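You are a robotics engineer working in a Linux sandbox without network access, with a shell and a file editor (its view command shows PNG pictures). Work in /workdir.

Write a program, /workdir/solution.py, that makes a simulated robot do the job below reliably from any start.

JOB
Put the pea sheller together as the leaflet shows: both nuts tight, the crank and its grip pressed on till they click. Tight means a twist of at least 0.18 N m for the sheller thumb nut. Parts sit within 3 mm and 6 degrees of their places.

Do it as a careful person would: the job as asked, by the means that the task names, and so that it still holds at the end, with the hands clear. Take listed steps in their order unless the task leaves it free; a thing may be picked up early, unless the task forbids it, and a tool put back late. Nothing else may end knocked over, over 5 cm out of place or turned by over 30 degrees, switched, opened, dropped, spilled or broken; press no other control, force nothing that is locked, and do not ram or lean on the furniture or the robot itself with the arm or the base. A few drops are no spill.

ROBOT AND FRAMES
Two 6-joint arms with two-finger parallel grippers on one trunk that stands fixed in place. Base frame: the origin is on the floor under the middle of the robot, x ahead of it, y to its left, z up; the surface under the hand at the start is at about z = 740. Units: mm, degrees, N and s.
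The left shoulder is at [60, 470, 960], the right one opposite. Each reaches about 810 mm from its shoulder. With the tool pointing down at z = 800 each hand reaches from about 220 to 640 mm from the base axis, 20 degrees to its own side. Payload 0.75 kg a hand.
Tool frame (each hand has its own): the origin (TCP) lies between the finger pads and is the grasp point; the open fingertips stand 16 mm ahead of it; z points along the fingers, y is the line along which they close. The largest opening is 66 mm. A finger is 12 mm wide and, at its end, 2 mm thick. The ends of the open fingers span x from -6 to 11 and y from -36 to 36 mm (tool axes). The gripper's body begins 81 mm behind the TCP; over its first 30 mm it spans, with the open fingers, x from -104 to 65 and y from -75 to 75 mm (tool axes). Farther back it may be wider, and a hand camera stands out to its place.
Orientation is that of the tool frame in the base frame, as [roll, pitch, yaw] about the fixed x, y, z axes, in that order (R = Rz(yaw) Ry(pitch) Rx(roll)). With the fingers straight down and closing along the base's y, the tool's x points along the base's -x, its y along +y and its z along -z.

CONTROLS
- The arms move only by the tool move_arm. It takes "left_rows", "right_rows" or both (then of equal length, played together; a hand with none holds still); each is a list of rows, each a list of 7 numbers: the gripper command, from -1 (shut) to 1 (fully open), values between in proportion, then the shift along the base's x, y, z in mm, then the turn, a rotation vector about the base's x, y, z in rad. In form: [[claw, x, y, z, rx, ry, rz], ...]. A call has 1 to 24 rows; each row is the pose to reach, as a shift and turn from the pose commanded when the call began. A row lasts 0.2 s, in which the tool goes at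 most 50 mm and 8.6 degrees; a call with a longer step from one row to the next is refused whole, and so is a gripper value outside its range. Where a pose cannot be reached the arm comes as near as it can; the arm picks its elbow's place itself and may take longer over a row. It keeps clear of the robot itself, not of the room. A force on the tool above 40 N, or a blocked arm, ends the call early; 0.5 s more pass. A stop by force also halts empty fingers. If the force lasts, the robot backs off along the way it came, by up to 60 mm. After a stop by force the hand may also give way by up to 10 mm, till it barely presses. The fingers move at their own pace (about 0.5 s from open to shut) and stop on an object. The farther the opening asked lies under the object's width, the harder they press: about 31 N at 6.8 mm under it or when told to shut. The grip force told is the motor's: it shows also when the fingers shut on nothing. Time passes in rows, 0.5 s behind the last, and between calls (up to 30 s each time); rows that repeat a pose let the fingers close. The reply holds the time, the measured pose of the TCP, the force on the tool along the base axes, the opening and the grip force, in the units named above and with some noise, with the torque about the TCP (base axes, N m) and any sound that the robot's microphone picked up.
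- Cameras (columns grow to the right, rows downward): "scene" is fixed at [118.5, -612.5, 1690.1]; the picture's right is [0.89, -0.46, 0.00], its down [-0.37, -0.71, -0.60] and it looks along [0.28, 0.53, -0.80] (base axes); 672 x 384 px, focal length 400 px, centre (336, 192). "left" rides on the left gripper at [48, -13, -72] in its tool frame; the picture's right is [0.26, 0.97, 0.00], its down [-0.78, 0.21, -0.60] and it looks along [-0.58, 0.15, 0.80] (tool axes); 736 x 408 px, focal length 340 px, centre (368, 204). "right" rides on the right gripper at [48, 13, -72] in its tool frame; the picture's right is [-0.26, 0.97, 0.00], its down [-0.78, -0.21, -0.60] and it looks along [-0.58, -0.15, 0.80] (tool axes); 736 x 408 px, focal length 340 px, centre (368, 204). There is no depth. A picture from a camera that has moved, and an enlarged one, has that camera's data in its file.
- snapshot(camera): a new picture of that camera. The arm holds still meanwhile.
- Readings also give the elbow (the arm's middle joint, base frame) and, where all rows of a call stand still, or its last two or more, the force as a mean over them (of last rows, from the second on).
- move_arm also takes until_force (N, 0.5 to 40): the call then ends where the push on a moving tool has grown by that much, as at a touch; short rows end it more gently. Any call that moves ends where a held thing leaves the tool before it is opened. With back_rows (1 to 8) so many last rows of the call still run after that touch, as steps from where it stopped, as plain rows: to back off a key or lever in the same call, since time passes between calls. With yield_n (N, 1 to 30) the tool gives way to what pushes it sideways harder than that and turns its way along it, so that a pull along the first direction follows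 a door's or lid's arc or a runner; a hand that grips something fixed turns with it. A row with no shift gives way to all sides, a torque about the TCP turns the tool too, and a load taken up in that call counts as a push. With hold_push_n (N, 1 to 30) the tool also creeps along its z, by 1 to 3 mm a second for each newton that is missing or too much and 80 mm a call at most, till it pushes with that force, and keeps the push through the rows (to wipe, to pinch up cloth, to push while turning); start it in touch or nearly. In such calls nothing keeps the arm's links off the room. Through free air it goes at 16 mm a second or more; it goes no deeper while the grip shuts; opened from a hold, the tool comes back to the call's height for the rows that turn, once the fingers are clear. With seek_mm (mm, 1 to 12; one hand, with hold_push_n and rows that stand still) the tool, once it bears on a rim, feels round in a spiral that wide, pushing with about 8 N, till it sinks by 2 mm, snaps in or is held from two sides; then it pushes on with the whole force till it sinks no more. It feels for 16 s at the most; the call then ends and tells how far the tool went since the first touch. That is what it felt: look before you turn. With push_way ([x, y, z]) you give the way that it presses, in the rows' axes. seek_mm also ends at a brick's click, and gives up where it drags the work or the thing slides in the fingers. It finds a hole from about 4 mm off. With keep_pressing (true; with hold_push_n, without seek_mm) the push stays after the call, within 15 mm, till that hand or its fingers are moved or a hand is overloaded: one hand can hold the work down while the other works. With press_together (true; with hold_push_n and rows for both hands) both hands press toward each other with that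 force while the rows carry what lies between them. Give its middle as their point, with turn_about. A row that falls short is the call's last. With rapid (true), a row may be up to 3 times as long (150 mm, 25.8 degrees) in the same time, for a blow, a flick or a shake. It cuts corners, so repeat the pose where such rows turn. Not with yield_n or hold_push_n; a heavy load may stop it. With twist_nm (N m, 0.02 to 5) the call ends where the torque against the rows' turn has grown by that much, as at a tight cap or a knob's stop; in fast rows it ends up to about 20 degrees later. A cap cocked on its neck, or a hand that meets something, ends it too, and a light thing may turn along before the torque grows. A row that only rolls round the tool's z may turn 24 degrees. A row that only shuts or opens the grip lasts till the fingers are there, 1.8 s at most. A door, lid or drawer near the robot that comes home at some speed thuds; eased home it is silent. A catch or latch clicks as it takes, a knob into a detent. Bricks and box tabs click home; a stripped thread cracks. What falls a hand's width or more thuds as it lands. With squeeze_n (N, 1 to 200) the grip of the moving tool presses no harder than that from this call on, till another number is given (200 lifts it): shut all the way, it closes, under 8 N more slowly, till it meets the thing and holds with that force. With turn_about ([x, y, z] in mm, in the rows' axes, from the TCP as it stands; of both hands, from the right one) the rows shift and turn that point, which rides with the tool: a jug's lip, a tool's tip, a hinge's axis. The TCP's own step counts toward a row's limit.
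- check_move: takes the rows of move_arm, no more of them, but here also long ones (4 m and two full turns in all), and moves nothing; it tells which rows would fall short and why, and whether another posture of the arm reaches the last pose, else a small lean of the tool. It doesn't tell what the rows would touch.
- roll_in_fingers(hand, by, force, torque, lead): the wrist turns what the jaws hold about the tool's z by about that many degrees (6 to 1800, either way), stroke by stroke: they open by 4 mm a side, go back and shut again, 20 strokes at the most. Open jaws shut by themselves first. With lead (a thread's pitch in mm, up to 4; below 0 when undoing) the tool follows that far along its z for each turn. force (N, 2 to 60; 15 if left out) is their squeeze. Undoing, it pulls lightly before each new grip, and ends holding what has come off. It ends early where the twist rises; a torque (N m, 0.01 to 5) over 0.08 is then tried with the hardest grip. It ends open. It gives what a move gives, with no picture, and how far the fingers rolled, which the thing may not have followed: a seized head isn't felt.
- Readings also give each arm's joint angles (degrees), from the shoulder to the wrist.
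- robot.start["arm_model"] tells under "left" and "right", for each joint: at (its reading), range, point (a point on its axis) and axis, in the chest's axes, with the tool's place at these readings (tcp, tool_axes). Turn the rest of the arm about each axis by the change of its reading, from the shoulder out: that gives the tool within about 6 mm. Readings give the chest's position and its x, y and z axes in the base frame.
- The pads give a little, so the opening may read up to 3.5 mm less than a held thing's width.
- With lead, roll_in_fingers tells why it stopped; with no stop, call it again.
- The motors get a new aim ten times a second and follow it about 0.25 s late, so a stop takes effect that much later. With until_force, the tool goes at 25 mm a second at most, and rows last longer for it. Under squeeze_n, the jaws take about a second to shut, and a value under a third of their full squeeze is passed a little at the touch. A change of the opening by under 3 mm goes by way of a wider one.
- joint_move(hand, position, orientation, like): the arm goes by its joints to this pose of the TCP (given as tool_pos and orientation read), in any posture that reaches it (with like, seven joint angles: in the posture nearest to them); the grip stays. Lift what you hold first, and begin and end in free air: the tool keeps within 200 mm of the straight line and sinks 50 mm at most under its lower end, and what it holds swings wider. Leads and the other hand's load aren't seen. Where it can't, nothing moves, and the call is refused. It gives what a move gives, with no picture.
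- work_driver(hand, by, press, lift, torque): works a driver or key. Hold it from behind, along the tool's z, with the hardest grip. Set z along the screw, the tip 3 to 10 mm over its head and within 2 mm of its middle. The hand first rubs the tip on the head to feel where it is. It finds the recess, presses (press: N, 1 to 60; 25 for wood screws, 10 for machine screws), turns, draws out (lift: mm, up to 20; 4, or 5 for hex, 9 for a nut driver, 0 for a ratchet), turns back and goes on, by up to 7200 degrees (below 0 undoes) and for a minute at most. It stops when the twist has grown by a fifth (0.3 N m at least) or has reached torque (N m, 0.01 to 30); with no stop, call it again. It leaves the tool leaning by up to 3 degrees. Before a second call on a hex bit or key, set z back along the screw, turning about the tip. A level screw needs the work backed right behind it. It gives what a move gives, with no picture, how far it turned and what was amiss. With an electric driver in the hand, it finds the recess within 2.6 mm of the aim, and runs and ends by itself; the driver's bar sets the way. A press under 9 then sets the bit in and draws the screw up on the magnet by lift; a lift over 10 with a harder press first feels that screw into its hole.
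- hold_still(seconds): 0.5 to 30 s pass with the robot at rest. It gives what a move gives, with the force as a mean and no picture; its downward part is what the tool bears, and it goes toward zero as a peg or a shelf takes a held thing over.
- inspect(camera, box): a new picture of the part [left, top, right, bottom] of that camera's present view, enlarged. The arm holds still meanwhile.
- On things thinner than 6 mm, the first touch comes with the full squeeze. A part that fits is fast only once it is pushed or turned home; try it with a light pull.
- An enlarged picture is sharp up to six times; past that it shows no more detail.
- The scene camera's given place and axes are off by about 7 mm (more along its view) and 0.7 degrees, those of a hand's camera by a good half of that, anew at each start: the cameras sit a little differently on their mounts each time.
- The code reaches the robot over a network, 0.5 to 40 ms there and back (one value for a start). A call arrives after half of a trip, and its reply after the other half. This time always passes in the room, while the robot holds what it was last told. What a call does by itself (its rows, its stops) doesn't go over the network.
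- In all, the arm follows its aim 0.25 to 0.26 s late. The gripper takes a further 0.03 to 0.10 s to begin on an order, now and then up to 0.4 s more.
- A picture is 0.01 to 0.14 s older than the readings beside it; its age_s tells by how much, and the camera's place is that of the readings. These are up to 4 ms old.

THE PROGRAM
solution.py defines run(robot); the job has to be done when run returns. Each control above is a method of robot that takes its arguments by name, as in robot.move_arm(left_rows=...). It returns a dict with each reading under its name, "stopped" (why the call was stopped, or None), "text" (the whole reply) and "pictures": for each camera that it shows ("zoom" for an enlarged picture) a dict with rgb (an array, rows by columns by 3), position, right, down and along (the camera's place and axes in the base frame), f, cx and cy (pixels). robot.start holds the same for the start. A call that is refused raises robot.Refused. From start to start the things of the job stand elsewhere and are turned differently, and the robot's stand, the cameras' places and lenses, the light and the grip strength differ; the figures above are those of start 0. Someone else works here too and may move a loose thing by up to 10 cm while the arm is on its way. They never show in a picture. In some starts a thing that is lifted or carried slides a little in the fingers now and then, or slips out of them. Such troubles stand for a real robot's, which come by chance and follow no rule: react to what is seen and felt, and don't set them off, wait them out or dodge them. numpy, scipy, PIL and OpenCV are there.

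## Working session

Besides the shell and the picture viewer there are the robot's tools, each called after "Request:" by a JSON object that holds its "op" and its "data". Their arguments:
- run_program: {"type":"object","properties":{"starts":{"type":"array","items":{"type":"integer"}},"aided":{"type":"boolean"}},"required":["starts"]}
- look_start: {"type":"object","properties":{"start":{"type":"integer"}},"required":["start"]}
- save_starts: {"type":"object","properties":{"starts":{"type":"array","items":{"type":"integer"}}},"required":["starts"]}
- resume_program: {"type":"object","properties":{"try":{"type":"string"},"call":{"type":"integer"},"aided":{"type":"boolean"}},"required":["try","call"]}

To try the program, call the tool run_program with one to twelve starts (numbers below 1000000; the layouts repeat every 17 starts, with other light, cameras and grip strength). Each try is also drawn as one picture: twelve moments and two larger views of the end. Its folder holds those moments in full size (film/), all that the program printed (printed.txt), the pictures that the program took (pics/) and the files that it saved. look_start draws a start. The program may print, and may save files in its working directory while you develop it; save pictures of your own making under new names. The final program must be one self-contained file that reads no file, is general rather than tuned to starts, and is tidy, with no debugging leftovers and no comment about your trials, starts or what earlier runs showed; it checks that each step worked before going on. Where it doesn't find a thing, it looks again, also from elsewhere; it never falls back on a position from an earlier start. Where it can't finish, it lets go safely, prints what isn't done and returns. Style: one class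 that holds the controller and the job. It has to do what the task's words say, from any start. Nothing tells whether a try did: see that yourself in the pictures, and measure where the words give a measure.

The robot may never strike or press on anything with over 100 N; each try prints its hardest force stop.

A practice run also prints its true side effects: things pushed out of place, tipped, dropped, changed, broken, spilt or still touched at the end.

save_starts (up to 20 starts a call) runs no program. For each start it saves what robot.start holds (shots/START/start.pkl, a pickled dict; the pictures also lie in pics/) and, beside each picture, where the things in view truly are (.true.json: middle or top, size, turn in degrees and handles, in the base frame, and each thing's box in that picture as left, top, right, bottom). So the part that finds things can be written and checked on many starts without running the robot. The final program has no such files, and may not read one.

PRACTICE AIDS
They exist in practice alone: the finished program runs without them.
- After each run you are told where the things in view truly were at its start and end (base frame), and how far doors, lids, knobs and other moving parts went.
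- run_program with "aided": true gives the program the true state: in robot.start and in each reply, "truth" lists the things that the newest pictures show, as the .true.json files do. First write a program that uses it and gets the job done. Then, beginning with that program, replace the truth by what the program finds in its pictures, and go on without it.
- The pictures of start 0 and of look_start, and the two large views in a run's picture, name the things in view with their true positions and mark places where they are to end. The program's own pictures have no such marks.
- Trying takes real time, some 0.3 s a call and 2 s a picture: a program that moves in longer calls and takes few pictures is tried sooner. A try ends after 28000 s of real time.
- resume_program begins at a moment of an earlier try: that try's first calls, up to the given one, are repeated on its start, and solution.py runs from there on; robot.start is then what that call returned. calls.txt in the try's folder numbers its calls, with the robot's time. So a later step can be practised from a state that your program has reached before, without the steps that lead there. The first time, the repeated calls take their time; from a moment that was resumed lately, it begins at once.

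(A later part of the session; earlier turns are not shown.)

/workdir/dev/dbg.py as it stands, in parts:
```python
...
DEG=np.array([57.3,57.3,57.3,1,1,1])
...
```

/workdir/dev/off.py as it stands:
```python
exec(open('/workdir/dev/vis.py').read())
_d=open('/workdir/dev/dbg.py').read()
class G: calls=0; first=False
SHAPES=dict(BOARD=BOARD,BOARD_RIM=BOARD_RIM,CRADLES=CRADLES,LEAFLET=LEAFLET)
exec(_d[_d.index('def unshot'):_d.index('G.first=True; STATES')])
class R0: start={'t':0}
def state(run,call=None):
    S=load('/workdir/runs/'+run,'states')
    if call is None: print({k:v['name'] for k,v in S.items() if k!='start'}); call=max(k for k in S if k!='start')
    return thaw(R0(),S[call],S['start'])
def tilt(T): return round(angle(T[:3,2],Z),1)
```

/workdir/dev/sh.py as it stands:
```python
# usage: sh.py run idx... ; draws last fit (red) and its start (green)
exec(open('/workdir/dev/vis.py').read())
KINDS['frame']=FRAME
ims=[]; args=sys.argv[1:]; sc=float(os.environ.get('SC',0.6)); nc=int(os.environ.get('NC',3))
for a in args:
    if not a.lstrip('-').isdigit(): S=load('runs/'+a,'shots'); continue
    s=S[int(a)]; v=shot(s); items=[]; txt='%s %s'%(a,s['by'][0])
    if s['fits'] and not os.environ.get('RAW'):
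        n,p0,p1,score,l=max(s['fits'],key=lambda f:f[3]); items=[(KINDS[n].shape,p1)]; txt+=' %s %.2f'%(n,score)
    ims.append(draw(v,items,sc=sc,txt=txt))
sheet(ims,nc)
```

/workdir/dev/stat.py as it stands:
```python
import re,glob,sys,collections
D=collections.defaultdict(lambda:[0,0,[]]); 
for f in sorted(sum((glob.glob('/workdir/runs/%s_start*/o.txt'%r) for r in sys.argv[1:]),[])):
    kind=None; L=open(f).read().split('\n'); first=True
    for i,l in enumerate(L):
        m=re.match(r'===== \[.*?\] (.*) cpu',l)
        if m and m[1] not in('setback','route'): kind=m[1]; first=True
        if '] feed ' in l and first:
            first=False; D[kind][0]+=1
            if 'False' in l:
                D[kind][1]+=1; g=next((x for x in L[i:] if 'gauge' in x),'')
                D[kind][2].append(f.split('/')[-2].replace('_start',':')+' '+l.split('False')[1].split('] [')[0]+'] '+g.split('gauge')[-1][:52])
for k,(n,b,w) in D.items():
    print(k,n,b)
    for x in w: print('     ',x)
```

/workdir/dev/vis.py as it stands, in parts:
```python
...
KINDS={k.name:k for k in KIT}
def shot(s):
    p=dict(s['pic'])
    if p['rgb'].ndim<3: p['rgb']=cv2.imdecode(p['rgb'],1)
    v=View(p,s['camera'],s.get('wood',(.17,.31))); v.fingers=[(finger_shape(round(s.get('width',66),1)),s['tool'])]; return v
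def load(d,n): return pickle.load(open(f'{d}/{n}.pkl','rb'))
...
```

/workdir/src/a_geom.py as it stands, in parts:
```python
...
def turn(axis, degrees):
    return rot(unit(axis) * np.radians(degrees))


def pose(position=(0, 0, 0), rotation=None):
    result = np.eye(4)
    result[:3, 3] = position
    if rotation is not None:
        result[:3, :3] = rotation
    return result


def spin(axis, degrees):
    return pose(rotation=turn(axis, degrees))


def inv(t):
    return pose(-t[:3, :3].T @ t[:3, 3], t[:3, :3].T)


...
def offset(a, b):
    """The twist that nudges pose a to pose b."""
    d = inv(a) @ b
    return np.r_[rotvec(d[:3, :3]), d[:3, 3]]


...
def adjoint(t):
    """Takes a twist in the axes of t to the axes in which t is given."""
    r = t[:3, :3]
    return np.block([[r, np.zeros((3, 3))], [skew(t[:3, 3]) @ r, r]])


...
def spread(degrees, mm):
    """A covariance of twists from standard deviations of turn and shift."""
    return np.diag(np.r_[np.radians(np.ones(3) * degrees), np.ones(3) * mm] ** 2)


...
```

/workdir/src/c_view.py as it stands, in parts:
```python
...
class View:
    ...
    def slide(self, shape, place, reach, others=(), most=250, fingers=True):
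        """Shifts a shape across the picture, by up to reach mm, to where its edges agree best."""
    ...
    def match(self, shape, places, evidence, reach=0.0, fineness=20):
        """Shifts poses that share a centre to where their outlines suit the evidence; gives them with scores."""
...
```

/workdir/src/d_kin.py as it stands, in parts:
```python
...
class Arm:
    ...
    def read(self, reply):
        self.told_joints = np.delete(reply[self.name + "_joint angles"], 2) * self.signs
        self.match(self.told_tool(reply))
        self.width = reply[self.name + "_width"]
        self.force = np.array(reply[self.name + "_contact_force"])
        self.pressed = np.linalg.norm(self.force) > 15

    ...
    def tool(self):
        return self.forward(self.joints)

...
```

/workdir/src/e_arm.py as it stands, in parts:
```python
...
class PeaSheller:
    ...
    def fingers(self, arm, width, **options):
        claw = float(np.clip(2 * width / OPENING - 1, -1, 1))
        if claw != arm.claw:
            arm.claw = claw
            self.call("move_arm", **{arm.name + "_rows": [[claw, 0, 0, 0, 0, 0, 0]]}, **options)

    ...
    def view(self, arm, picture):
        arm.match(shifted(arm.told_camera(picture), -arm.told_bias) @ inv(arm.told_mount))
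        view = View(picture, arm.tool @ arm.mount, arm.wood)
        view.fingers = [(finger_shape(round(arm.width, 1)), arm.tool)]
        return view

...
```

View /workdir/v/a.png

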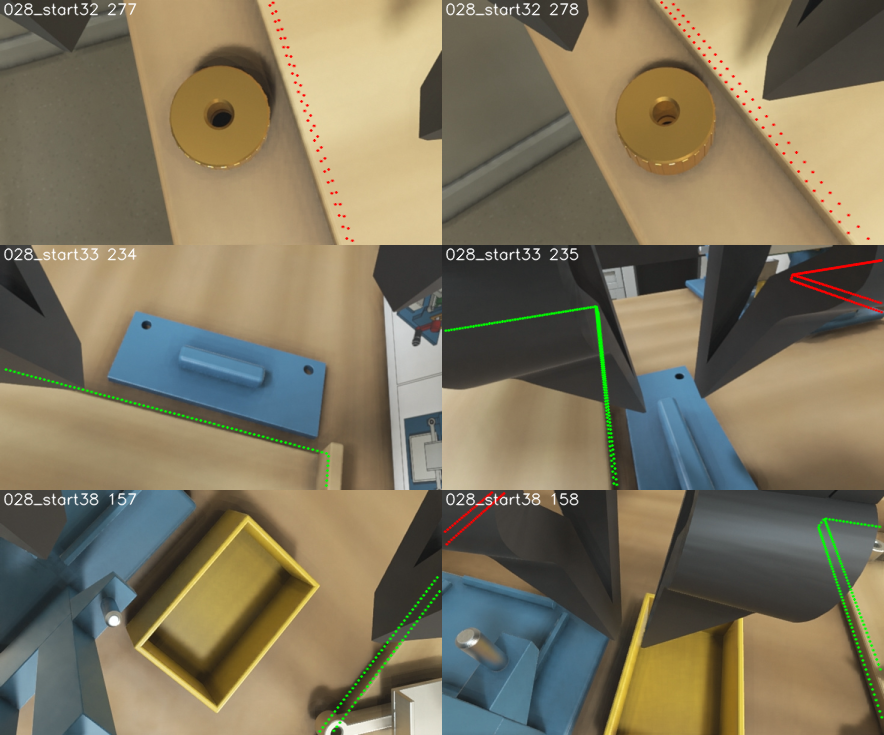

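```bash
cd /workdir && cat > dev/t29.py <<'E'
exec(open('/workdir/dev/off.py').read())
def new(view,kind,hold,others=()):
    shape,pad=kind.shape,pose((3.5,0,10)); tool=view.fingers[0][1]
    about, firm = adjoint(inv(hold) @ pad), 0.25 if kind.vague else 1
    snug, slid = (about @ spread(firm * np.array(degrees), mm) @ about.T
                  for degrees, mm in (((1.2, 3, 1.5), (1.2, 0.4, 1.2)), ((1.5, 8, 2), (3, 0.4, 3))))
    best = first = view.fit(shape, tool @ hold, snug, others, rounds=12)
    if first.score<0.75:
        most = 12 if first.score > 0.55 else 60
        places=[tool @ pad @ pose((0,0,z),turn(Y,firm*a)) @ inv(pad) @ hold for z in (-4,0,4,8) for a in range(-most,most+1,4)]
        for (guess,_),place in sorted(((view.slide(shape,p,5,others),p) for p in places),key=lambda e:-e[0][1])[:int(os.environ.get('N',12))]:
            fit=view.fit(shape,guess,slid,others,place)
            if fit.score > max(best.score, first.score + 0.1) and fit.length > 0.5 * first.length: best=fit
    return first,best
pad=pose((3.5,0,10)); DEG=np.array([57.3]*3+[1]*3)
for run in sys.argv[1:]:
    try: S=load('/workdir/runs/'+run,'shots')
    except Exception: continue
    t0=time.time(); n=0
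    for i,s in enumerate(S):
        if s['by'][0]!='gauge' or not s['fits']: continue
        f0=s['fits'][0]; ob=f0
        for f in s['fits'][1:]:
            if f[3]>max(ob[3],f0[3]+0.1) and f[4]>0.5*f0[4]: ob=f
        if ob is f0 and f0[3]>0.6 and i%5: continue
        v=shot(s); k=KINDS[s['load']]; first,b=new(v,k,s['hold']); n+=1
        d=lambda P:offset(pad,inv(s['tool'])@P@inv(s['hold'])@pad)*DEG
        if np.abs(d(b.pose)-d(ob[2])).max()>1.5 or b.score<0.55:
            print(run,i,k.name,'first %.2f old %.2f'%(f0[3],ob[3]),d(ob[2])[[1,3,5]].round(1),'new %.2f'%b.score,d(b.pose)[[1,3,4,5]].round(1))
    print(run,n,'%.1fs'%(time.time()-t0))
E
(python3 dev/t29.py $(ls runs | grep "^027_") > v/g27.txt &  python3 dev/t29.py $(ls runs | grep "^028_") > v/g28.txt; wait); cat v/g27.txt v/g28.txt
```

```text
027_start17 200 spring first 0.46 old 0.46 [-0.2 -0.6  0.1] new 0.48 [-0.2 -0.6 -0.2  0.1]
027_start17 202 spring first 0.45 old 0.45 [ 0.5 -0.2  0.2] new 0.43 [ 0.8 -0.1 -0.1  0.1]
027_start17 295 crank first 0.55 old 0.55 [ 1.1 -0.7  1.7] new 0.55 [ 1.1 -0.7  0.2  1.7]
027_start17 18 6.1s
027_start18 109 yellow hull catcher first 0.58 old 0.58 [-0.   0.2  0. ] new 0.55 [-0.   0.2 -0.2  0.2]
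027_start18 173 spring first 0.44 old 0.60 [-8.  -3.4  3.1] new 0.59 [-8.6 -2.4 -0.4  1. ]
027_start18 182 spring first 0.47 old 0.60 [-6.2  2.4 -1.6] new 0.48 [0.5 0.7 0.2 0.2]
027_start18 12 3.3s
027_start19 172 spring first 0.52 old 0.52 [ 0.3 -0.6 -0. ] new 0.53 [ 0.3 -0.6 -0.2 -0. ]
027_start19 188 yellow hull catcher first 0.56 old 0.56 [-0.3 -0.2  0.4] new 0.54 [-0.4 -0.2  0.   0.4]
027_start19 189 yellow hull catcher first 0.55 old 0.55 [-0.  -0.   0.1] new 0.53 [-0.1 -0.1 -0.  -0. ]
027_start19 253 spring first 0.52 old 0.52 [-0.4  0.3 -0.1] new 0.64 [-5.6  1.4  0.  -3.5]
027_start19 315 crank grip first 0.55 old 0.55 [-0.3 -0.  -0. ] new 0.54 [-0.3 -0.  -0.1 -0.1]
027_start19 17 4.5s
027_start20 127 spring first 0.44 old 0.55 [-9.5  1.6 -1.9] new 0.57 [-13.9  -0.1  -0.1  -0.2]
027_start20 128 spring first 0.50 old 0.50 [-0.9 -0.1 -0.1] new 0.52 [-0.8 -0.  -0.1 -0.1]
027_start20 135 spring first 0.51 old 0.51 [-0.1  0.3  0.1] new 0.51 [-0.1  0.3  0.4  0. ]
027_start20 136 spring first 0.50 old 0.50 [-0.4  0.1  1.1] new 0.52 [-0.4  0.1 -0.5  1.1]
027_start20 147 white pea catcher first 0.49 old 0.49 [ 0.9  1.3 -0.9] new 0.49 [ 0.9  1.3 -0.4 -0.9]
027_start20 14 3.5s
027_start21 106 spring first 0.50 old 0.50 [-0.4 -0.5  0.4] new 0.51 [-0.4 -0.5 -0.4  0.4]
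027_start21 107 spring first 0.50 old 0.61 [ 3.4 -0.3  0.1] new 0.50 [-0.8  0.1  0.1  0. ]
027_start21 13 2.9s
027_start22 105 yellow hull catcher first 0.55 old 0.55 [-0.2 -0.  -0.1] new 0.53 [-0.2 -0.   0.1 -0.1]
027_start22 182 spring first 0.50 old 0.50 [ 0.4 -0.5  0.2] new 0.51 [ 0.5 -0.5 -0.2  0.2]
027_start22 184 spring first 0.48 old 0.48 [ 0.7 -0.1  0.2] new 0.48 [ 0.6 -0.1 -0.   0.2]
027_start22 186 spring first 0.51 old 0.51 [-0.4 -0.1 -0.2] new 0.51 [-0.4 -0.1  0.3 -0.2]
027_start22 191 spring first 0.41 old 0.52 [-4.1 -1.7  3.7] new 0.42 [-0.5 -0.  -0.3  0.5]
027_start22 20 7.4s
027_start23 150 spring first 0.53 old 0.53 [ 0.1 -0.2  0.5] new 0.54 [ 0.2 -0.2  0.5  0.5]
027_start23 151 spring first 0.50 old 0.68 [-7.1  3.1 -4.3] new 0.51 [ 0.1 -0.1  0.   0.1]
027_start23 165 yellow hull catcher first 0.55 old 0.55 [-0.5  0.2  1. ] new 0.53 [-0.6  0.2 -0.   1.1]
027_start23 5 1.7s
027_start24 134 spring first 0.48 old 0.48 [0.4 0.2 0.4] new 0.53 [ 0.3  0.3 -0.2  0.2]
027_start24 135 spring first 0.53 old 0.53 [ 0.4 -0.1  0.2] new 0.53 [ 0.5 -0.1  0.   0.2]
027_start24 158 yellow hull catcher first 0.57 old 0.57 [-0.   0.  -0.1] new 0.55 [ 0.1  0.  -0.  -0.1]
027_start24 193 bearing fork first 0.57 old 0.57 [ 0.3 -0.3  0.5] new 0.68 [ 8.2 -3.1  0.3  2.7]
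027_start24 242 spring first 0.45 old 0.45 [-0.4  0.4  0.5] new 0.45 [-0.3  0.4  0.2  0.5]
027_start24 244 spring first 0.45 old 0.45 [0.4 0.1 0.1] new 0.62 [ 0.4  1.9  0.3 -2.3]
027_start24 249 spring first 0.47 old 0.47 [ 0.4 -0.3  0.6] new 0.47 [ 0.5 -0.3 -0.4  0.6]
027_start24 315 crank first 0.52 old 0.52 [4.  0.7 1.2] new 0.53 [ 4.   0.8 -0.1  1.1]
027_start24 316 crank first 0.52 old 0.52 [ 0.1 -0.2  0.4] new 0.52 [ 0.2 -0.2 -0.   0.4]
027_start24 317 crank first 0.52 old 0.52 [ 0.  -0.1  0.2] new 0.53 [ 0.1 -0.1 -0.1  0.2]
027_start24 318 crank first 0.54 old 0.54 [-0.  -0.1  0.2] new 0.54 [-0.  -0.1 -0.1  0.2]
027_start24 322 crank first 0.53 old 0.53 [-0.8 -0.6  1. ] new 0.53 [-0.9 -0.6 -0.1  0.9]
027_start24 326 crank first 0.55 old 0.55 [ 0.4 -1.   2.5] new 0.55 [ 0.4 -1.  -0.1  2.5]
027_start24 330 crank first 0.55 old 0.55 [ 0.  -2.4  1.5] new 0.55 [-0.  -2.5 -0.1  1.6]
027_start24 334 crank first 0.52 old 0.52 [ 3.3 -0.8  0.8] new 0.52 [ 3.3 -0.8 -0.1  0.8]
027_start24 335 crank first 0.52 old 0.52 [-0.  -0.1  0.2] new 0.52 [-0.  -0.2 -0.1  0.3]
027_start24 336 crank first 0.52 old 0.52 [ 0.  -0.1  0.1] new 0.52 [ 0.1 -0.1 -0.   0.2]
027_start24 337 crank first 0.54 old 0.54 [-0.1 -0.   0.2] new 0.54 [-0.1 -0.  -0.   0.2]
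027_start24 341 crank first 0.49 old 0.49 [-1.5 -1.3  0. ] new 0.50 [-1.4 -1.3 -0.2  0.1]
027_start24 40 13.4s
027_start25 148 white pea catcher first 0.47 old 0.82 [-15.1   8.8   0.6] new 0.64 [-15.1   5.9  -0.3  -0.3]
027_start25 170 yellow hull catcher first 0.58 old 0.58 [-0.9 -0.3  0.3] new 0.55 [-1.  -0.3 -0.1  0.3]
027_start25 210 cream roller first 0.56 old 0.56 [-0.6 -0.4  1. ] new 0.55 [-0.6 -0.4 -0.3  1. ]
027_start25 224 pressure block first 0.65 old 0.80 [16.4 -5.9  4.2] new 0.64 [-1.9  0.1  0.1  0.8]
027_start25 235 spring first 0.48 old 0.48 [ 0.9 -0.4  0.7] new 0.49 [ 0.9 -0.4 -0.4  0.7]
027_start25 237 spring first 0.45 old 0.45 [ 0.2 -0.1  0.2] new 0.45 [ 0.2 -0.1 -0.1  0.2]
027_start25 242 spring first 0.55 old 0.73 [-5.  -2.8 -7.1] new 0.56 [-0.1 -0.4 -0.2  0.5]
027_start25 301 crank grip first 0.54 old 0.54 [-0.2 -0.1  0. ] new 0.54 [-0.3 -0.  -0.1 -0. ]
027_start25 21 4.7s
027_start26 348 spring first 0.55 old 0.55 [ 0.3 -0.2 -0.1] new 0.71 [-5.1  2.2  0.3 -3.4]
027_start26 399 bridge first 0.26 old 0.51 [-15.1  -5.9  -2.5] new 0.72 [-23.5  -4.1  -0.1  -4.1]
027_start26 18 4.1s
027_start27 240 yellow hull catcher first 0.54 old 0.54 [ 0.6  0.1 -2.7] new 0.50 [ 0.7 -0.1 -0.  -2.5]
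027_start27 332 spring first 0.51 old 0.62 [-8.   1.5 -2.6] new 0.52 [-0.7 -0.4 -0.2  0.2]
027_start27 334 spring first 0.48 old 0.48 [ 0.3 -0.3  0.2] new 0.51 [ 0.1 -0.3 -0.3  0.1]
027_start27 351 spring first 0.55 old 0.55 [-0.1  0.3  0.2] new 0.66 [-2.   1.4 -0.2 -1.7]
027_start27 18 5.6s
027_start31 205 spring first 0.45 old 0.59 [-4.1 -0.5 -0.6] new 0.60 [-8.9 -1.2 -0.1 -0.5]
027_start31 25 6.6s
028_start28 110 spring first 0.51 old 0.51 [-0.5 -0.2 -0.2] new 0.50 [-0.6 -0.2 -0.  -0.2]
028_start28 125 white pea catcher first 0.54 old 0.54 [-0.   0.9 -1.3] new 0.54 [ 0.   0.9 -0.2 -1.3]
028_start28 127 white pea catcher first 0.41 old 0.41 [ 0.  -0.8 -0.6] new 0.63 [-1.   1.3  0.1  4.8]
028_start28 128 white pea catcher first 0.40 old 0.40 [3.  1.4 2.2] new 0.54 [-0.2  2.6 -0.2  2.2]
028_start28 129 white pea catcher first 0.42 old 0.42 [0.9 0.3 0.8] new 0.54 [-2.9  1.3 -0.2  0.1]
028_start28 130 white pea catcher first 0.43 old 0.43 [-0.  -0.1  0.1] new 0.61 [-3.8  1.  -0.4  1.6]
028_start28 145 yellow hull catcher first 0.51 old 0.65 [-1.8 -1.1  5.9] new 0.77 [-2.3  1.   0.1  4.6]
028_start28 175 green roller first 0.35 old 0.35 [ 1.   0.4 -0.5] new 0.36 [ 1.   0.4  0.1 -0.5]
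028_start28 177 green roller first 0.34 old 0.59 [ 6.   0.1 -1.2] new 0.47 [ 8.8  0.4 -1.  -2.7]
028_start28 178 green roller first 0.26 old 0.77 [ 4.3  1.2 -0.3] new 0.50 [ 7.3  1.3 -0.3 -1.7]
028_start28 197 green roller first 0.23 old 0.33 [-21.5   1.4  -1.6] new 0.35 [-35.6  -2.2   1.2   3.1]
028_start28 198 green roller first 0.32 old 0.32 [-0.7 -0.   0.1] new 0.33 [-0.4  0.  -0.   0. ]
028_start28 199 green roller first 0.31 old 0.31 [-1.1 -0.   0.1] new 0.32 [-1.5  0.1 -0.   0. ]
028_start28 222 green roller first 0.21 old 0.77 [-43.8   0.9   1. ] new 0.35 [-38.5  -1.9   1.4   4.4]
028_start28 245 green roller first 0.26 old 0.78 [-41.3   0.8  -0.9] new 0.41 [-36.1  -1.3   0.7   1.6]
028_start28 33 13.4s
028_start30 149 spring first 0.49 old 0.49 [ 0.  -0.8  0.2] new 0.50 [ 0.6 -0.9 -0.3  0.1]
028_start30 150 spring first 0.46 old 0.46 [ 1.  -0.1  0.1] new 0.58 [ 5.3 -1.8  0.6  2.9]
028_start30 167 yellow hull catcher first 0.55 old 0.55 [-0.4 -0.2 -0.3] new 0.55 [-0.4 -0.2  0.2 -0.3]
028_start30 246 spring first 0.55 old 0.55 [-0.3  0.1  0. ] new 0.55 [-0.1  0.1 -0.2  0. ]
028_start30 310 crank grip first 0.52 old 0.52 [-0.3  0.1 -0.3] new 0.52 [-0.3  0.1  0.  -0.3]
028_start30 17 4.2s
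028_start32 183 yellow hull catcher first 0.55 old 0.55 [ 0.1 -0.   0.7] new 0.54 [ 0.1 -0.   0.2  0.6]
028_start32 230 spring first 0.43 old 0.58 [-4.8  0.2 -0.7] new 0.54 [-6.7  0.6 -0.3 -1.8]
028_start32 237 spring first 0.44 old 0.55 [-13.7  -1.4   5.1] new 0.45 [-0.3 -0.9 -0.4  0.1]
028_start32 239 spring first 0.51 old 0.51 [-0.8  0.5  0.5] new 0.50 [-0.8  0.5 -0.2  0.5]
028_start32 12 2.5s
028_start33 144 spring first 0.47 old 0.47 [-0.5 -0.1  0.6] new 0.47 [-0.4 -0.1 -0.3  0.6]
028_start33 145 spring first 0.49 old 0.49 [-0.1 -0.2  0.3] new 0.48 [-0.1 -0.2 -0.   0.3]
028_start33 159 yellow hull catcher first 0.52 old 0.52 [-0.7  0.2 -0.5] new 0.51 [-0.7  0.2 -0.1 -0.5]
028_start33 208 spring first 0.44 old 0.56 [-7.3  0.1 -0.9] new 0.55 [-10.3  -0.8  -0.2  -0.2]
028_start33 210 spring first 0.48 old 0.59 [ 0.4 -1.7  3.1] new 0.55 [ 0.2  0.1 -0.  -0.2]
028_start33 222 pod guide first 0.55 old 0.55 [0.2 0.4 0.6] new 0.54 [ 0.2  0.4 -0.2  0.6]
028_start33 15 4.8s
028_start35 177 spring first 0.47 old 0.47 [-0.9 -0.1 -1. ] new 0.49 [-0.9 -0.1  0.8 -1. ]
028_start35 179 spring first 0.53 old 0.53 [-0.4  0.1 -0.4] new 0.54 [-0.4  0.1  0.5 -0.4]
028_start35 184 spring first 0.40 old 0.54 [-6.2  0.2 -0.7] new 0.46 [ 0.3 -0.4  0.  -0.3]
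028_start35 11 2.4s
028_start37 139 spring first 0.50 old 0.62 [-2.9  0.8 -1.1] new 0.62 [-5.  -0.6 -0.2  0.1]
028_start37 161 white pea catcher first 0.35 old 0.48 [0.  3.4 6.5] new 0.62 [-0.3  1.5 -0.1  7. ]
028_start37 19 3.6s
028_start38 133 spring first 0.48 old 0.48 [-0.2 -0.7  0.2] new 0.50 [-0.2 -0.7 -0.3  0.2]
028_start38 134 spring first 0.49 old 0.49 [-0.4 -0.1  0.2] new 0.49 [-0.4 -0.  -0.1  0.2]
028_start38 164 yellow hull catcher first 0.56 old 0.67 [ 0.6 -0.2  3.9] new 0.57 [ 0.5  0.2 -0.7 -0.4]
028_start38 211 spring first 0.46 old 0.56 [-6.7  0.4 -0.3] new 0.65 [ 1.3 -0.8  0.3 -0.1]
028_start38 213 spring first 0.43 old 0.54 [ 8.6 -0.1 -1.6] new 0.43 [ 0.2 -0.4 -0.  -0.3]
028_start38 218 spring first 0.46 old 0.46 [-0.3 -0.1  0.1] new 0.59 [-9.4  1.3 -0.2 -2.7]
028_start38 220 spring first 0.50 old 0.50 [ 0.5 -0.3 -0.1] new 0.50 [ 0.5 -0.3  0.  -0.1]
028_start38 22 5.6s
028_start39 182 spring first 0.48 old 0.48 [-0.2 -0.2  0.2] new 0.48 [-0.1 -0.2 -0.2  0.2]
028_start39 187 spring first 0.46 old 0.46 [-0.1 -1.  -0. ] new 0.44 [-0.2 -1.  -0.2  0.1]
028_start39 189 spring first 0.51 old 0.51 [ 0.8 -0.2  0.5] new 0.50 [ 0.8 -0.2 -0.3  0.5]
028_start39 201 pod guide first 0.53 old 0.53 [ 1.7 -0.4 -0.6] new 0.52 [ 1.6 -0.4 -0.3 -0.6]
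028_start39 258 crank grip first 0.54 old 0.54 [-0.3 -0.4 -1.4] new 0.55 [-0.3 -0.4 -0.1 -1.4]
028_start39 21 4.7s
028_start40 113 spring first 0.47 old 0.64 [-7.4 -0.   0.4] new 0.67 [-8.7  0.8  0.6 -1.5]
028_start40 9 1.3s
028_start41 101 spring first 0.52 old 0.52 [ 0.2  0.2 -0.1] new 0.52 [ 0.2  0.2  0.1 -0.1]
028_start41 155 pressure block first 0.64 old 0.64 [-0.5 -0.5  0.7] new 0.63 [ 1.5 -0.7  0.2  0.7]
028_start41 173 spring first 0.52 old 0.64 [ 3.5 -2.5  5.4] new 0.52 [ 0.2  0.2 -0.1  0.4]
028_start41 175 spring first 0.55 old 0.55 [-0.6 -0.3 -0. ] new 0.55 [-0.4 -0.2  0.1 -0. ]
028_start41 180 spring first 0.48 old 0.48 [0.6 0.  0.7] new 0.49 [ 0.6  0.  -0.4  0.7]
028_start41 182 spring first 0.51 old 0.51 [ 0.2 -0.   0.3] new 0.51 [ 0.2 -0.  -0.   0.3]
028_start41 265 crank grip first 0.54 old 0.54 [-0.1 -1.6  1.7] new 0.55 [ 1.5 -1.7  0.1  1.6]
028_start41 22 5.8s
028_start46 106 spring first 0.37 old 0.51 [-20.6   4.1  -1. ] new 0.38 [ 0.1 -0.4 -0.2 -0.2]
028_start46 107 spring first 0.43 old 0.54 [-2.4 -4.8  5.5] new 0.44 [ 0.   0.2  0.2 -0.2]
028_start46 152 bearing fork first 0.20 old 0.66 [-18.    2.2  -1.2] new 0.84 [-21.3   1.6  -0.1  -1.2]
028_start46 239 green roller first 0.20 old 0.36 [21.5 -6.8 -6.6] new 0.40 [ 21.3  -0.5   0.4 -11.3]
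028_start46 349 cream roller first 0.10 old 0.10 [ 1.3 -0.3 -0.6] new 0.10 [ 1.3 -0.3  0.3 -0.7]
028_start46 372 cream roller first 0.19 old 0.19 [-1.5 -1.   0.2] new 0.19 [-0.8  0.2  1.  -1.1]
028_start46 35 13.5s
```

```bash
cd /workdir && python3 dev/stat.py 027 028 | cut -c1-130
```

```text
white pea catcher 23 3
      027:18  [0.  0.8 2.6]  0.59 430 d [ 0.1 -0.1 -0.  -0.1  0.  -0. ] w 1.9 v 
      028:28  [-1.6 -0.9  7.7]  0.4 415 d [-0.3  3.   0.1  1.4 -0.   2.2] w 1.8 v 1
      028:39  [-1.7 -0.4  2.8]  0.63 338 d [-0.2  0.   0.1 -0.1 -0.  -0.1] w 1.7 v 
yellow hull catcher 23 1
      027:27  [ 2.1 -1.1  6. ]  0.69 310 d [ 0.   2.8  0.4  0.9 -0.2 -0.2] w 2.0 v 
bearing fork 46 2
      028:46  [-0.7  4.2 73.5]  0.83 344 d [  0.2 -18.8   1.    0.8  -0.   -1.1] w 
      028:46  [-1.7  1.  73.7]  0.81 354 d [  0.2 -19.   -0.6   1.4  -0.   -1.9] w 
green roller 23 7
      027:17  [-3.   0.1 22.5]  0.57 497 d [-0.1 16.4  1.5  0.9  0.  -0.9] w 29.3 v
      027:25  [ 1.   1.4 40.7]  0.75 409 d [ 0.   0.7 -0.   0.1  0.  -0.2] w 29.1 v
      027:27  [-3.5 -0.4 22.9]  0.71 549 d [-0.1 16.7  1.7  0.3 -0.1 -0.9] w 29.3 v
      027:31  [-3.9  2.6 22.8]  0.79 447 d [-0.1 16.6  1.8  0.4 -0.  -0.6] w 29.4 v
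      028:28  [ 0.5  0.2 33. ]  0.82 463 d [-0.   7.6  0.2  0.   0.   0. ] w 29.1 v
      028:34  [-3.1  0.7 22.9]  0.46 546 d [-0.1 13.2  2.3  0.1 -0.   0.7] w 29.7 v
      028:46  [ 2.3  2.  22.6]  0.81 512 d [  0.7 -11.5  -2.5   0.4   0.   -1.2] w 
cream roller 22 4
      027:19  [0.7 1.9 8.1]  0.73 460 d [ 0.  -0.3 -0.2 -0.  -0.  -0.1] w 29.3 v
      027:20  [0.7 1.9 9.2]  0.7 498 d [-0.  -0.  -0.1 -0.1  0.   0.1] w 29.3 v 
      027:24  [-1.5 -1.7  7.8]  0.75 424 d [ 0.  -0.5 -0.  -0.   0.   0. ] w 29.1 v
      028:46  [0.4 0.5 2.8]  0.77 514 d [ 0.   5.   0.1 -0.  -0.  -0.2] w 29.2 v
pressure block 36 1
      027:26  [ 3.   3.  32.4]  0.79 236 d [ 0.4 -0.2  0.1 -0.  -0.  -0.2] w 18.8 v
spring 36 3
      027:18  [1.8 1.4 8.8]  0.6 95 d [-0.  -0.4 -0.   0.2  0.1 -0.3] w 12.4 v 1
      027:22  [2.5 2.3 9.9]  0.51 86 d [ 0.  -0.4 -0.  -0.1  0.3 -0.2] w 12.5 v 
      027:27  [-0.2  0.4 11.1]  0.7 100 d [-0.1 -0.4 -0.1 -0.   0.  -0.1] w 12.4 v 
pod guide 35 2
      027:22  [ 0.3  0.3 11.6]  0.68 676 d [ 0.9  0.1 -0.2 -0.  -0.  -0. ] w 2.1 v 
      027:27  [-0.4 -2.1 26.6]  0.58 701 d [ 0.  -0.1 -0.9  0.1  0.  -0.1] w 1.9 v 
bridge 17 1
      027:26  [-1.   3.6 13. ]  0.51 211 d [  0.5 -15.1  -0.1  -5.9   0.1  -2.5] w 
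thumb nut 34 2
      028:37  [ 2.2  1.3 15.5]  0.74 184 d [-0.2 -5.7 -0.1 -0.2 -0.  -0.2] w 25.0 v
      028:38  [ 2.3 -0.4 14.8]  0.71 200 d [-0.5 -6.7 -0.2  0.  -0.1 -0.8] w 25.7 v
crank 16 1
      028:38  [15.7  3.9 -2.3]  0.7 202 d [ 1.2  2.  -0.6 -0.6 -0.1 -0.4] w 22.4 v 
crank grip 16 0
```

```bash
cd /workdir && SC=0.5 NC=4 python3 dev/sh.py 028_start46 106 107 239 349 028_start32 237 028_start28 127 197 175 027_start25 242 027_start23 151 027_start24 193 027_start25 224
```

```text
(no output)
```

View /workdir/v/a.png

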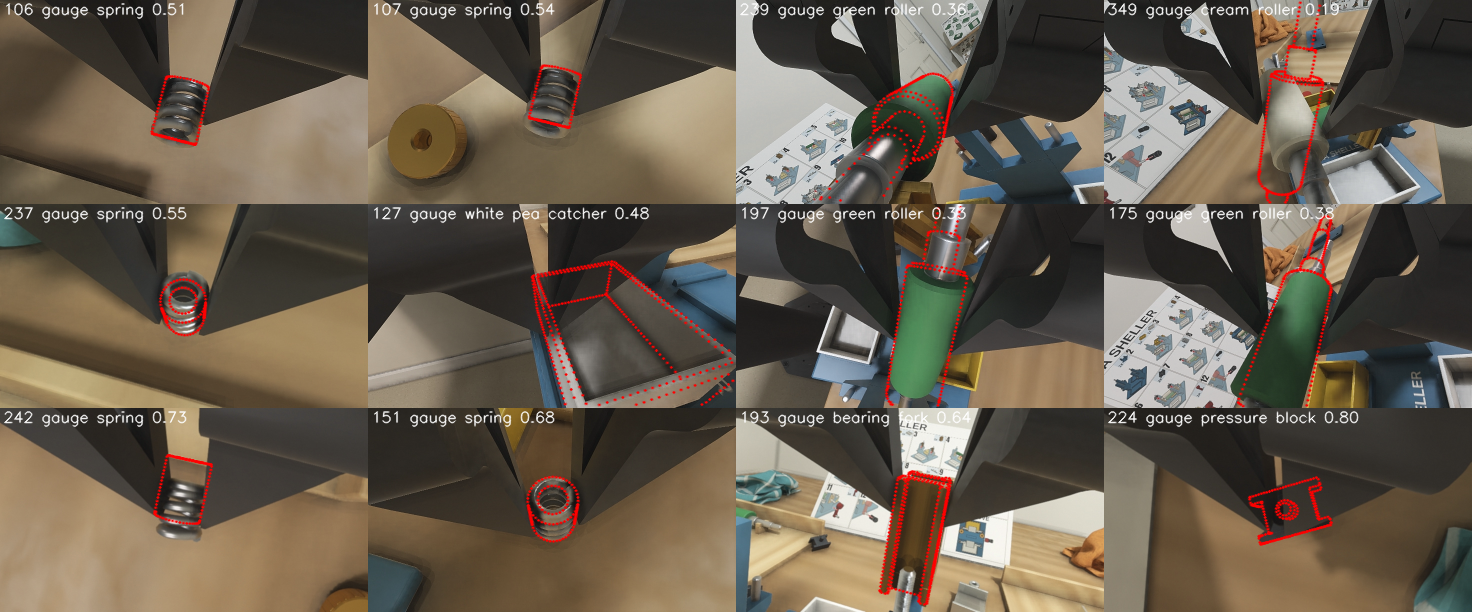

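```bash
cd /workdir && python3 - <<'E'
s=open('dev/t29.py').read()
i=s.index('    if first.score<0.75'); k=s.index('    return first,best')
s=s[:i]+'''    if first.score<0.75:
        evidence=view.evidence(kind.paints,others)
        outline=lambda place: view.match(shape,[place],evidence,0,40)[0][0]
        least=outline(first.pose)-0.02
        def moved(turns): return [tool @ pad @ pose((x,0,z),turn(Y,firm*a)) @ inv(pad) @ hold for x,z,a in itertools.product((0,-4,4),(0,-4,4,8),turns)]
        for enough,turns in ((0.75,(0,-6,6,-12,12)),(0.6,range(-60,61,4))):
            for place in sorted(moved(turns),key=outline)[-int(os.environ.get('N',24)):] if best.score<enough else ():
                fit=view.fit(shape,place,slid,others,reach=3.5,rounds=12)
                if fit.score > max(best.score, first.score + 0.1) and fit.length > 0.5 * first.length and outline(fit.pose)>least: best=fit
'''+s[k:]
s=s.replace("or b.score<0.55","or b.score<0.42")
open('dev/t29.py','w').write(s)
E
(python3 dev/t29.py $(ls runs | grep "^027_") > v/g27.txt &  python3 dev/t29.py $(ls runs | grep "^028_") > v/g28.txt; wait); cat v/g27.txt v/g28.txt | cut -c1-130
```

```text
027_start17 202 spring first 0.45 old 0.45 [ 0.5 -0.2  0.2] new 0.53 [10.3 -0.2  0.3 -0.6]
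027_start17 18 24.7s
027_start18 182 spring first 0.47 old 0.60 [-6.2  2.4 -1.6] new 0.48 [0.5 0.7 0.2 0.2]
027_start18 12 9.5s
027_start19 253 spring first 0.52 old 0.52 [-0.4  0.3 -0.1] new 0.64 [-5.8  0.8 -0.1 -2.5]
027_start19 17 18.2s
027_start20 127 spring first 0.44 old 0.55 [-9.5  1.6 -1.9] new 0.43 [-0.5 -0.1 -0.2  0.5]
027_start20 14 13.6s
027_start21 107 spring first 0.50 old 0.61 [ 3.4 -0.3  0.1] new 0.50 [-0.8  0.1  0.1  0. ]
027_start21 13 7.0s
027_start22 191 spring first 0.41 old 0.52 [-4.1 -1.7  3.7] new 0.42 [-0.5 -0.  -0.3  0.5]
027_start22 20 19.8s
027_start23 5 3.9s
027_start24 193 bearing fork first 0.57 old 0.57 [ 0.3 -0.3  0.5] new 0.67 [ 8.2 -3.2  0.3  2.8]
027_start24 251 spring first 0.45 old 0.58 [-8.7  2.1 -2.4] new 0.45 [ 0.6 -0.3 -0.1  0.2]
027_start24 40 42.1s
027_start25 242 spring first 0.55 old 0.73 [-5.  -2.8 -7.1] new 0.56 [-0.1 -0.4 -0.2  0.5]
027_start25 21 15.0s
027_start26 348 spring first 0.55 old 0.55 [ 0.3 -0.2 -0.1] new 0.68 [-5.4  1.2  0.5 -1.6]
027_start26 399 bridge first 0.26 old 0.51 [-15.1  -5.9  -2.5] new 0.70 [-23.5  -4.4  -0.2  -3.3]
027_start26 18 15.2s
027_start27 292 green roller first 0.24 old 0.71 [16.7  0.3 -0.9] new 0.55 [17.8 -1.4  0.  -0.2]
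027_start27 332 spring first 0.51 old 0.62 [-8.   1.5 -2.6] new 0.52 [-0.7 -0.4 -0.2  0.2]
027_start27 18 15.3s
027_start31 179 green roller first 0.36 old 0.79 [16.6  0.4 -0.6] new 0.37 [ 4.1  0.5  0.  -0.6]
027_start31 25 20.4s
028_start28 127 white pea catcher first 0.41 old 0.41 [ 0.  -0.8 -0.6] new 0.63 [-1.   1.3  0.1  4.8]
028_start28 128 white pea catcher first 0.40 old 0.40 [3.  1.4 2.2] new 0.60 [-0.   2.5 -0.5  4.5]
028_start28 129 white pea catcher first 0.42 old 0.42 [0.9 0.3 0.8] new 0.60 [-2.9  1.2 -0.5  2.3]
028_start28 130 white pea catcher first 0.43 old 0.43 [-0.  -0.1  0.1] new 0.61 [-3.8  1.  -0.4  1.6]
028_start28 145 yellow hull catcher first 0.51 old 0.65 [-1.8 -1.1  5.9] new 0.77 [-2.3  1.   0.   4.5]
028_start28 175 green roller first 0.35 old 0.35 [ 1.   0.4 -0.5] new 0.36 [ 1.   0.4  0.1 -0.5]
028_start28 177 green roller first 0.34 old 0.59 [ 6.   0.1 -1.2] new 0.34 [-1.  -0.1  0.1  0.4]
028_start28 178 green roller first 0.26 old 0.77 [ 4.3  1.2 -0.3] new 0.54 [ 5.8 -1.7  0.1  0.9]
028_start28 197 green roller first 0.23 old 0.33 [-21.5   1.4  -1.6] new 0.76 [-42.6   1.   -0.1  -0.6]
028_start28 198 green roller first 0.32 old 0.32 [-0.7 -0.   0.1] new 0.77 [-21.1  -0.9   0.1   0.4]
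028_start28 199 green roller first 0.31 old 0.31 [-1.1 -0.   0.1] new 0.47 [-17.3  -2.2   0.5   1. ]
028_start28 33 32.2s
028_start30 150 spring first 0.46 old 0.46 [ 1.  -0.1  0.1] new 0.58 [ 5.1 -0.3  0.2  0.3]
028_start30 17 17.5s
028_start32 230 spring first 0.43 old 0.58 [-4.8  0.2 -0.7] new 0.55 [ 8.7 -0.4 -0.  -1.3]
028_start32 237 spring first 0.44 old 0.55 [-13.7  -1.4   5.1] new 0.45 [-0.3 -0.9 -0.4  0.1]
028_start32 12 9.2s
028_start33 208 spring first 0.44 old 0.56 [-7.3  0.1 -0.9] new 0.44 [-0.4 -0.7 -0.2 -0.1]
028_start33 210 spring first 0.48 old 0.59 [ 0.4 -1.7  3.1] new 0.55 [ 0.2  0.1 -0.  -0.2]
028_start33 15 15.1s
028_start35 184 spring first 0.40 old 0.54 [-6.2  0.2 -0.7] new 0.46 [ 0.3 -0.4  0.  -0.3]
028_start35 11 10.6s
028_start37 161 white pea catcher first 0.35 old 0.48 [0.  3.4 6.5] new 0.62 [-0.3  1.5 -0.1  7. ]
028_start37 19 10.2s
028_start38 164 yellow hull catcher first 0.56 old 0.67 [ 0.6 -0.2  3.9] new 0.57 [ 0.5  0.2 -0.7 -0.4]
028_start38 211 spring first 0.46 old 0.56 [-6.7  0.4 -0.3] new 0.65 [ 1.3 -0.8  0.3 -0.1]
028_start38 22 19.9s
028_start39 182 spring first 0.48 old 0.48 [-0.2 -0.2  0.2] new 0.59 [ 8.7 -1.1  0.1  0.9]
028_start39 21 17.5s
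028_start40 113 spring first 0.47 old 0.64 [-7.4 -0.   0.4] new 0.60 [15.9 -4.8 -0.4  5.3]
028_start40 9 3.1s
028_start41 155 pressure block first 0.64 old 0.64 [-0.5 -0.5  0.7] new 0.63 [ 1.5 -0.7  0.2  0.7]
028_start41 173 spring first 0.52 old 0.64 [ 3.5 -2.5  5.4] new 0.63 [11.1 -0.4  0.3  3.3]
028_start41 265 crank grip first 0.54 old 0.54 [-0.1 -1.6  1.7] new 0.55 [ 1.5 -1.7  0.1  1.6]
028_start41 22 18.4s
028_start46 107 spring first 0.43 old 0.54 [-2.4 -4.8  5.5] new 0.44 [ 0.   0.2  0.2 -0.2]
028_start46 152 bearing fork first 0.20 old 0.66 [-18.    2.2  -1.2] new 0.84 [-21.2   1.6  -0.1  -1.4]
028_start46 239 green roller first 0.20 old 0.36 [21.5 -6.8 -6.6] new 0.38 [21.4 -8.4  0.1 -5.3]
028_start46 288 green roller first 0.48 old 0.80 [-21.2   1.9   0.3] new 0.48 [-12.7   0.   -0.1   1.7]
028_start46 349 cream roller first 0.10 old 0.10 [ 1.3 -0.3 -0.6] new 0.10 [ 1.3 -0.3  0.3 -0.7]
028_start46 372 cream roller first 0.19 old 0.19 [-1.5 -1.   0.2] new 0.19 [-0.8  0.2  1.  -1.1]
028_start46 35 21.7s
```

```bash
cd /workdir && python3 - <<'E'
s=open('dev/t29.py').read()
i=s.index('    if first.score<0.75'); k=s.index('    return first,best')
s=s[:i]+'''    slips=list(itertools.product((0,-4,4),(0,-4,4,8)))
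    for enough,shifts,turns in ((0.75,slips,(0,-12,12)),(0.65,slips[:1],range(-60,61,3)),(0.5,slips,(-25,25,-40,40,-55,55))):
        for (x,z),a in itertools.product(shifts,turns) if best.score<(0.38 if kind.vague else enough) else ():
            fit=view.fit(shape,tool @ pad @ pose((x,0,z),turn(Y,firm*a)) @ inv(pad) @ hold,slid,others)
            if fit.score > max(best.score, first.score + 0.1) and fit.length > 0.5 * first.length: best=fit
    if best is not first:
        best=max([best,view.fit(shape,best.pose,slid,others,reach=4,rounds=12)],key=lambda f:f.score)
'''+s[k:]
open('dev/t29.py','w').write(s)
E
(python3 dev/t29.py $(ls runs | grep "^027_") > v/g27.txt &  python3 dev/t29.py $(ls runs | grep "^028_") > v/g28.txt; wait); cat v/g27.txt v/g28.txt | grep -v spring | cut -c1-130
```

```text
027_start17 18 13.1s
027_start18 12 5.5s
027_start19 17 10.5s
027_start20 14 9.6s
027_start21 13 5.7s
027_start22 20 14.1s
027_start23 5 2.4s
027_start24 40 29.5s
027_start25 21 8.9s
027_start26 263 yellow hull catcher first 0.64 old 0.75 [ 0.3 -0.   3. ] new 0.64 [ 0.1  0.1  0.1 -0.2]
027_start26 399 bridge first 0.26 old 0.51 [-15.1  -5.9  -2.5] new 0.72 [-23.4  -4.3  -0.2  -4. ]
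027_start26 18 10.9s
027_start27 18 11.0s
027_start31 25 12.8s
028_start28 127 white pea catcher first 0.41 old 0.41 [ 0.  -0.8 -0.6] new 0.52 [-1.2  1.4  0.5  2.3]
028_start28 128 white pea catcher first 0.40 old 0.40 [3.  1.4 2.2] new 0.54 [-0.2  2.6 -0.2  2.2]
028_start28 129 white pea catcher first 0.42 old 0.42 [0.9 0.3 0.8] new 0.61 [-2.9  1.2 -0.6  2.5]
028_start28 130 white pea catcher first 0.43 old 0.43 [-0.  -0.1  0.1] new 0.62 [-3.8  0.9 -0.5  1.7]
028_start28 175 green roller first 0.35 old 0.35 [ 1.   0.4 -0.5] new 0.36 [ 1.   0.4  0.1 -0.5]
028_start28 177 green roller first 0.34 old 0.59 [ 6.   0.1 -1.2] new 0.34 [-1.  -0.1  0.1  0.4]
028_start28 197 green roller first 0.23 old 0.33 [-21.5   1.4  -1.6] new 0.76 [-42.6   1.   -0.1  -0.7]
028_start28 198 green roller first 0.32 old 0.32 [-0.7 -0.   0.1] new 0.33 [-0.4  0.  -0.   0. ]
028_start28 199 green roller first 0.31 old 0.31 [-1.1 -0.   0.1] new 0.32 [-1.5  0.1 -0.   0. ]
028_start28 33 31.4s
028_start30 17 12.2s
028_start32 12 5.7s
028_start33 15 9.1s
028_start35 11 3.5s
028_start37 19 6.7s
028_start38 162 yellow hull catcher first 0.52 old 0.70 [-0.4 -1.7  3.4] new 0.66 [-0.5  6.8  0.   3.5]
028_start38 164 yellow hull catcher first 0.56 old 0.67 [ 0.6 -0.2  3.9] new 0.57 [ 0.5  0.2 -0.7 -0.4]
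028_start38 22 12.8s
028_start39 21 10.2s
028_start40 9 2.7s
028_start41 155 pressure block first 0.64 old 0.64 [-0.5 -0.5  0.7] new 0.63 [ 1.5 -0.7  0.2  0.7]
028_start41 265 crank grip first 0.54 old 0.54 [-0.1 -1.6  1.7] new 0.55 [ 1.5 -1.7  0.1  1.6]
028_start41 22 11.4s
028_start46 152 bearing fork first 0.20 old 0.66 [-18.    2.2  -1.2] new 0.84 [-21.2   1.5  -0.1  -1.2]
028_start46 239 green roller first 0.20 old 0.36 [21.5 -6.8 -6.6] new 0.21 [1.3 0.2 0.6 1. ]
028_start46 349 cream roller first 0.10 old 0.10 [ 1.3 -0.3 -0.6] new 0.10 [ 1.3 -0.3  0.3 -0.7]
028_start46 372 cream roller first 0.19 old 0.19 [-1.5 -1.   0.2] new 0.19 [-0.8  0.2  1.  -1.1]
028_start46 35 17.5s
```

```bash
cd /workdir && cat > dev/t30.py <<'E'
exec(open('/workdir/dev/off.py').read())
pad=pose((3.5,0,10)); DEG=np.array([57.3]*3+[1]*3)
for run,idx in (('028_start28',(175,177,178,197,198,199,222)),('028_start46',(239,288,349,372)),('027_start31',(179,)),('027_start27',(292,))):
    S=load('/workdir/runs/'+run,'shots')
    for i in idx:
        s=S[i]; v=shot(s); k=KINDS[s['load']]; hold=s['hold']; tool=s['tool']; about=adjoint(inv(hold)@pad)
        out=[]
        for reach,rounds,step,cov in ((2.5,9,3,((1.5,8,2),(3,.4,3))),(6,15,5,((1.5,8,2),(3,.4,3))),(6,15,5,((2,8,4),(3,.4,3))),(10,18,8,((2,8,4),(3,.4,3)))):
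            slid=about@spread(np.array(cov[0]),cov[1])@about.T
            fs=[v.fit(k.shape,tool@pad@spin(Y,a)@inv(pad)@hold,slid,reach=reach,rounds=rounds) for a in range(-60,61,step)]
            b=max(fs,key=lambda f:f.score); out.append('%.2f %s n%d'%(b.score,(offset(pad,inv(tool)@b.pose@inv(hold)@pad)*DEG)[[1,2,3,5]].round(0),sum(f.score>b.score-.05 for f in fs)))
        print(run,i,' | '.join(out))
E
python3 dev/t30.py
```

```text
028_start28 175 0.39 [-48.   1.   1.  -0.] n11 | 0.79 [ 5.  4.  1. -1.] n2 | 0.79 [ 5.  4.  1. -1.] n2 | 0.79 [ 5.  4.  1. -1.] n1
028_start28 177 0.37 [-47.   0.   0.   1.] n19 | 0.79 [ 4.  3.  0. -0.] n3 | 0.79 [ 4.  3.  0. -0.] n3 | 0.79 [ 4.  3.  0. -0.] n1
028_start28 178 0.50 [ 7.  2.  1. -1.] n1 | 0.74 [ 4.  4.  1. -0.] n2 | 0.74 [ 4.  4.  1. -0.] n2 | 0.74 [ 4.  4.  1. -0.] n2
028_start28 197 0.47 [-39.   3.  -0.  -0.] n1 | 0.76 [-43.   4.   1.  -1.] n6 | 0.77 [-43.   5.   1.  -1.] n6 | 0.78 [-42.   6.   1.  -1.] n9
028_start28 198 0.33 [-0.  0. -0.  0.] n8 | 0.78 [-21.   5.  -1.   0.] n7 | 0.78 [-21.   7.  -1.   0.] n7 | 0.78 [-21.  11.  -1.   0.] n9
028_start28 199 0.33 [-2.  0.  0.  0.] n12 | 0.78 [-20.   5.  -1.   0.] n6 | 0.78 [-20.   7.  -1.   0.] n7 | 0.79 [-20.  10.  -1.   0.] n9
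028_start28 222 0.53 [-42.   3.   0.   0.] n2 | 0.76 [-44.   3.   1.   1.] n7 | 0.76 [-44.   4.   1.   1.] n7 | 0.77 [-44.   5.   1.   1.] n9
028_start46 239 0.25 [-25.   2.   0.   1.] n19 | 0.25 [-35.   3.  -1.   3.] n20 | 0.25 [-35.   3.  -1.   3.] n18 | 0.54 [ 21.   1.   2. -13.] n1
028_start46 288 0.80 [-21.  -1.   2.  -0.] n8 | 0.80 [-21.  -1.   2.  -0.] n11 | 0.80 [-21.  -1.   2.  -0.] n11 | 0.80 [-21.  -1.   2.  -0.] n8
028_start46 349 0.17 [-46.  -0.   2.  -0.] n24 | 0.18 [-53.  -3.   2.   0.] n20 | 0.17 [-69.  -0.  -3.  -0.] n21 | 0.19 [-82.   1.   3.  -7.] n14
028_start46 372 0.22 [-46.   0.   0.   1.] n27 | 0.22 [-38.  -3.  -0.   2.] n17 | 0.22 [-38.  -3.  -0.   2.] n17 | 0.25 [48. -6. -7.  7.] n7
027_start31 179 0.78 [17.  2.  0. -1.] n7 | 0.78 [17.  2.  0. -1.] n6 | 0.78 [17.  2.  0. -1.] n6 | 0.79 [17.  2.  0. -1.] n7
027_start27 292 0.70 [17.  2.  0. -1.] n2 | 0.70 [17.  2.  0. -1.] n5 | 0.70 [17.  2.  0. -1.] n5 | 0.70 [17.  2.  0. -1.] n7
```

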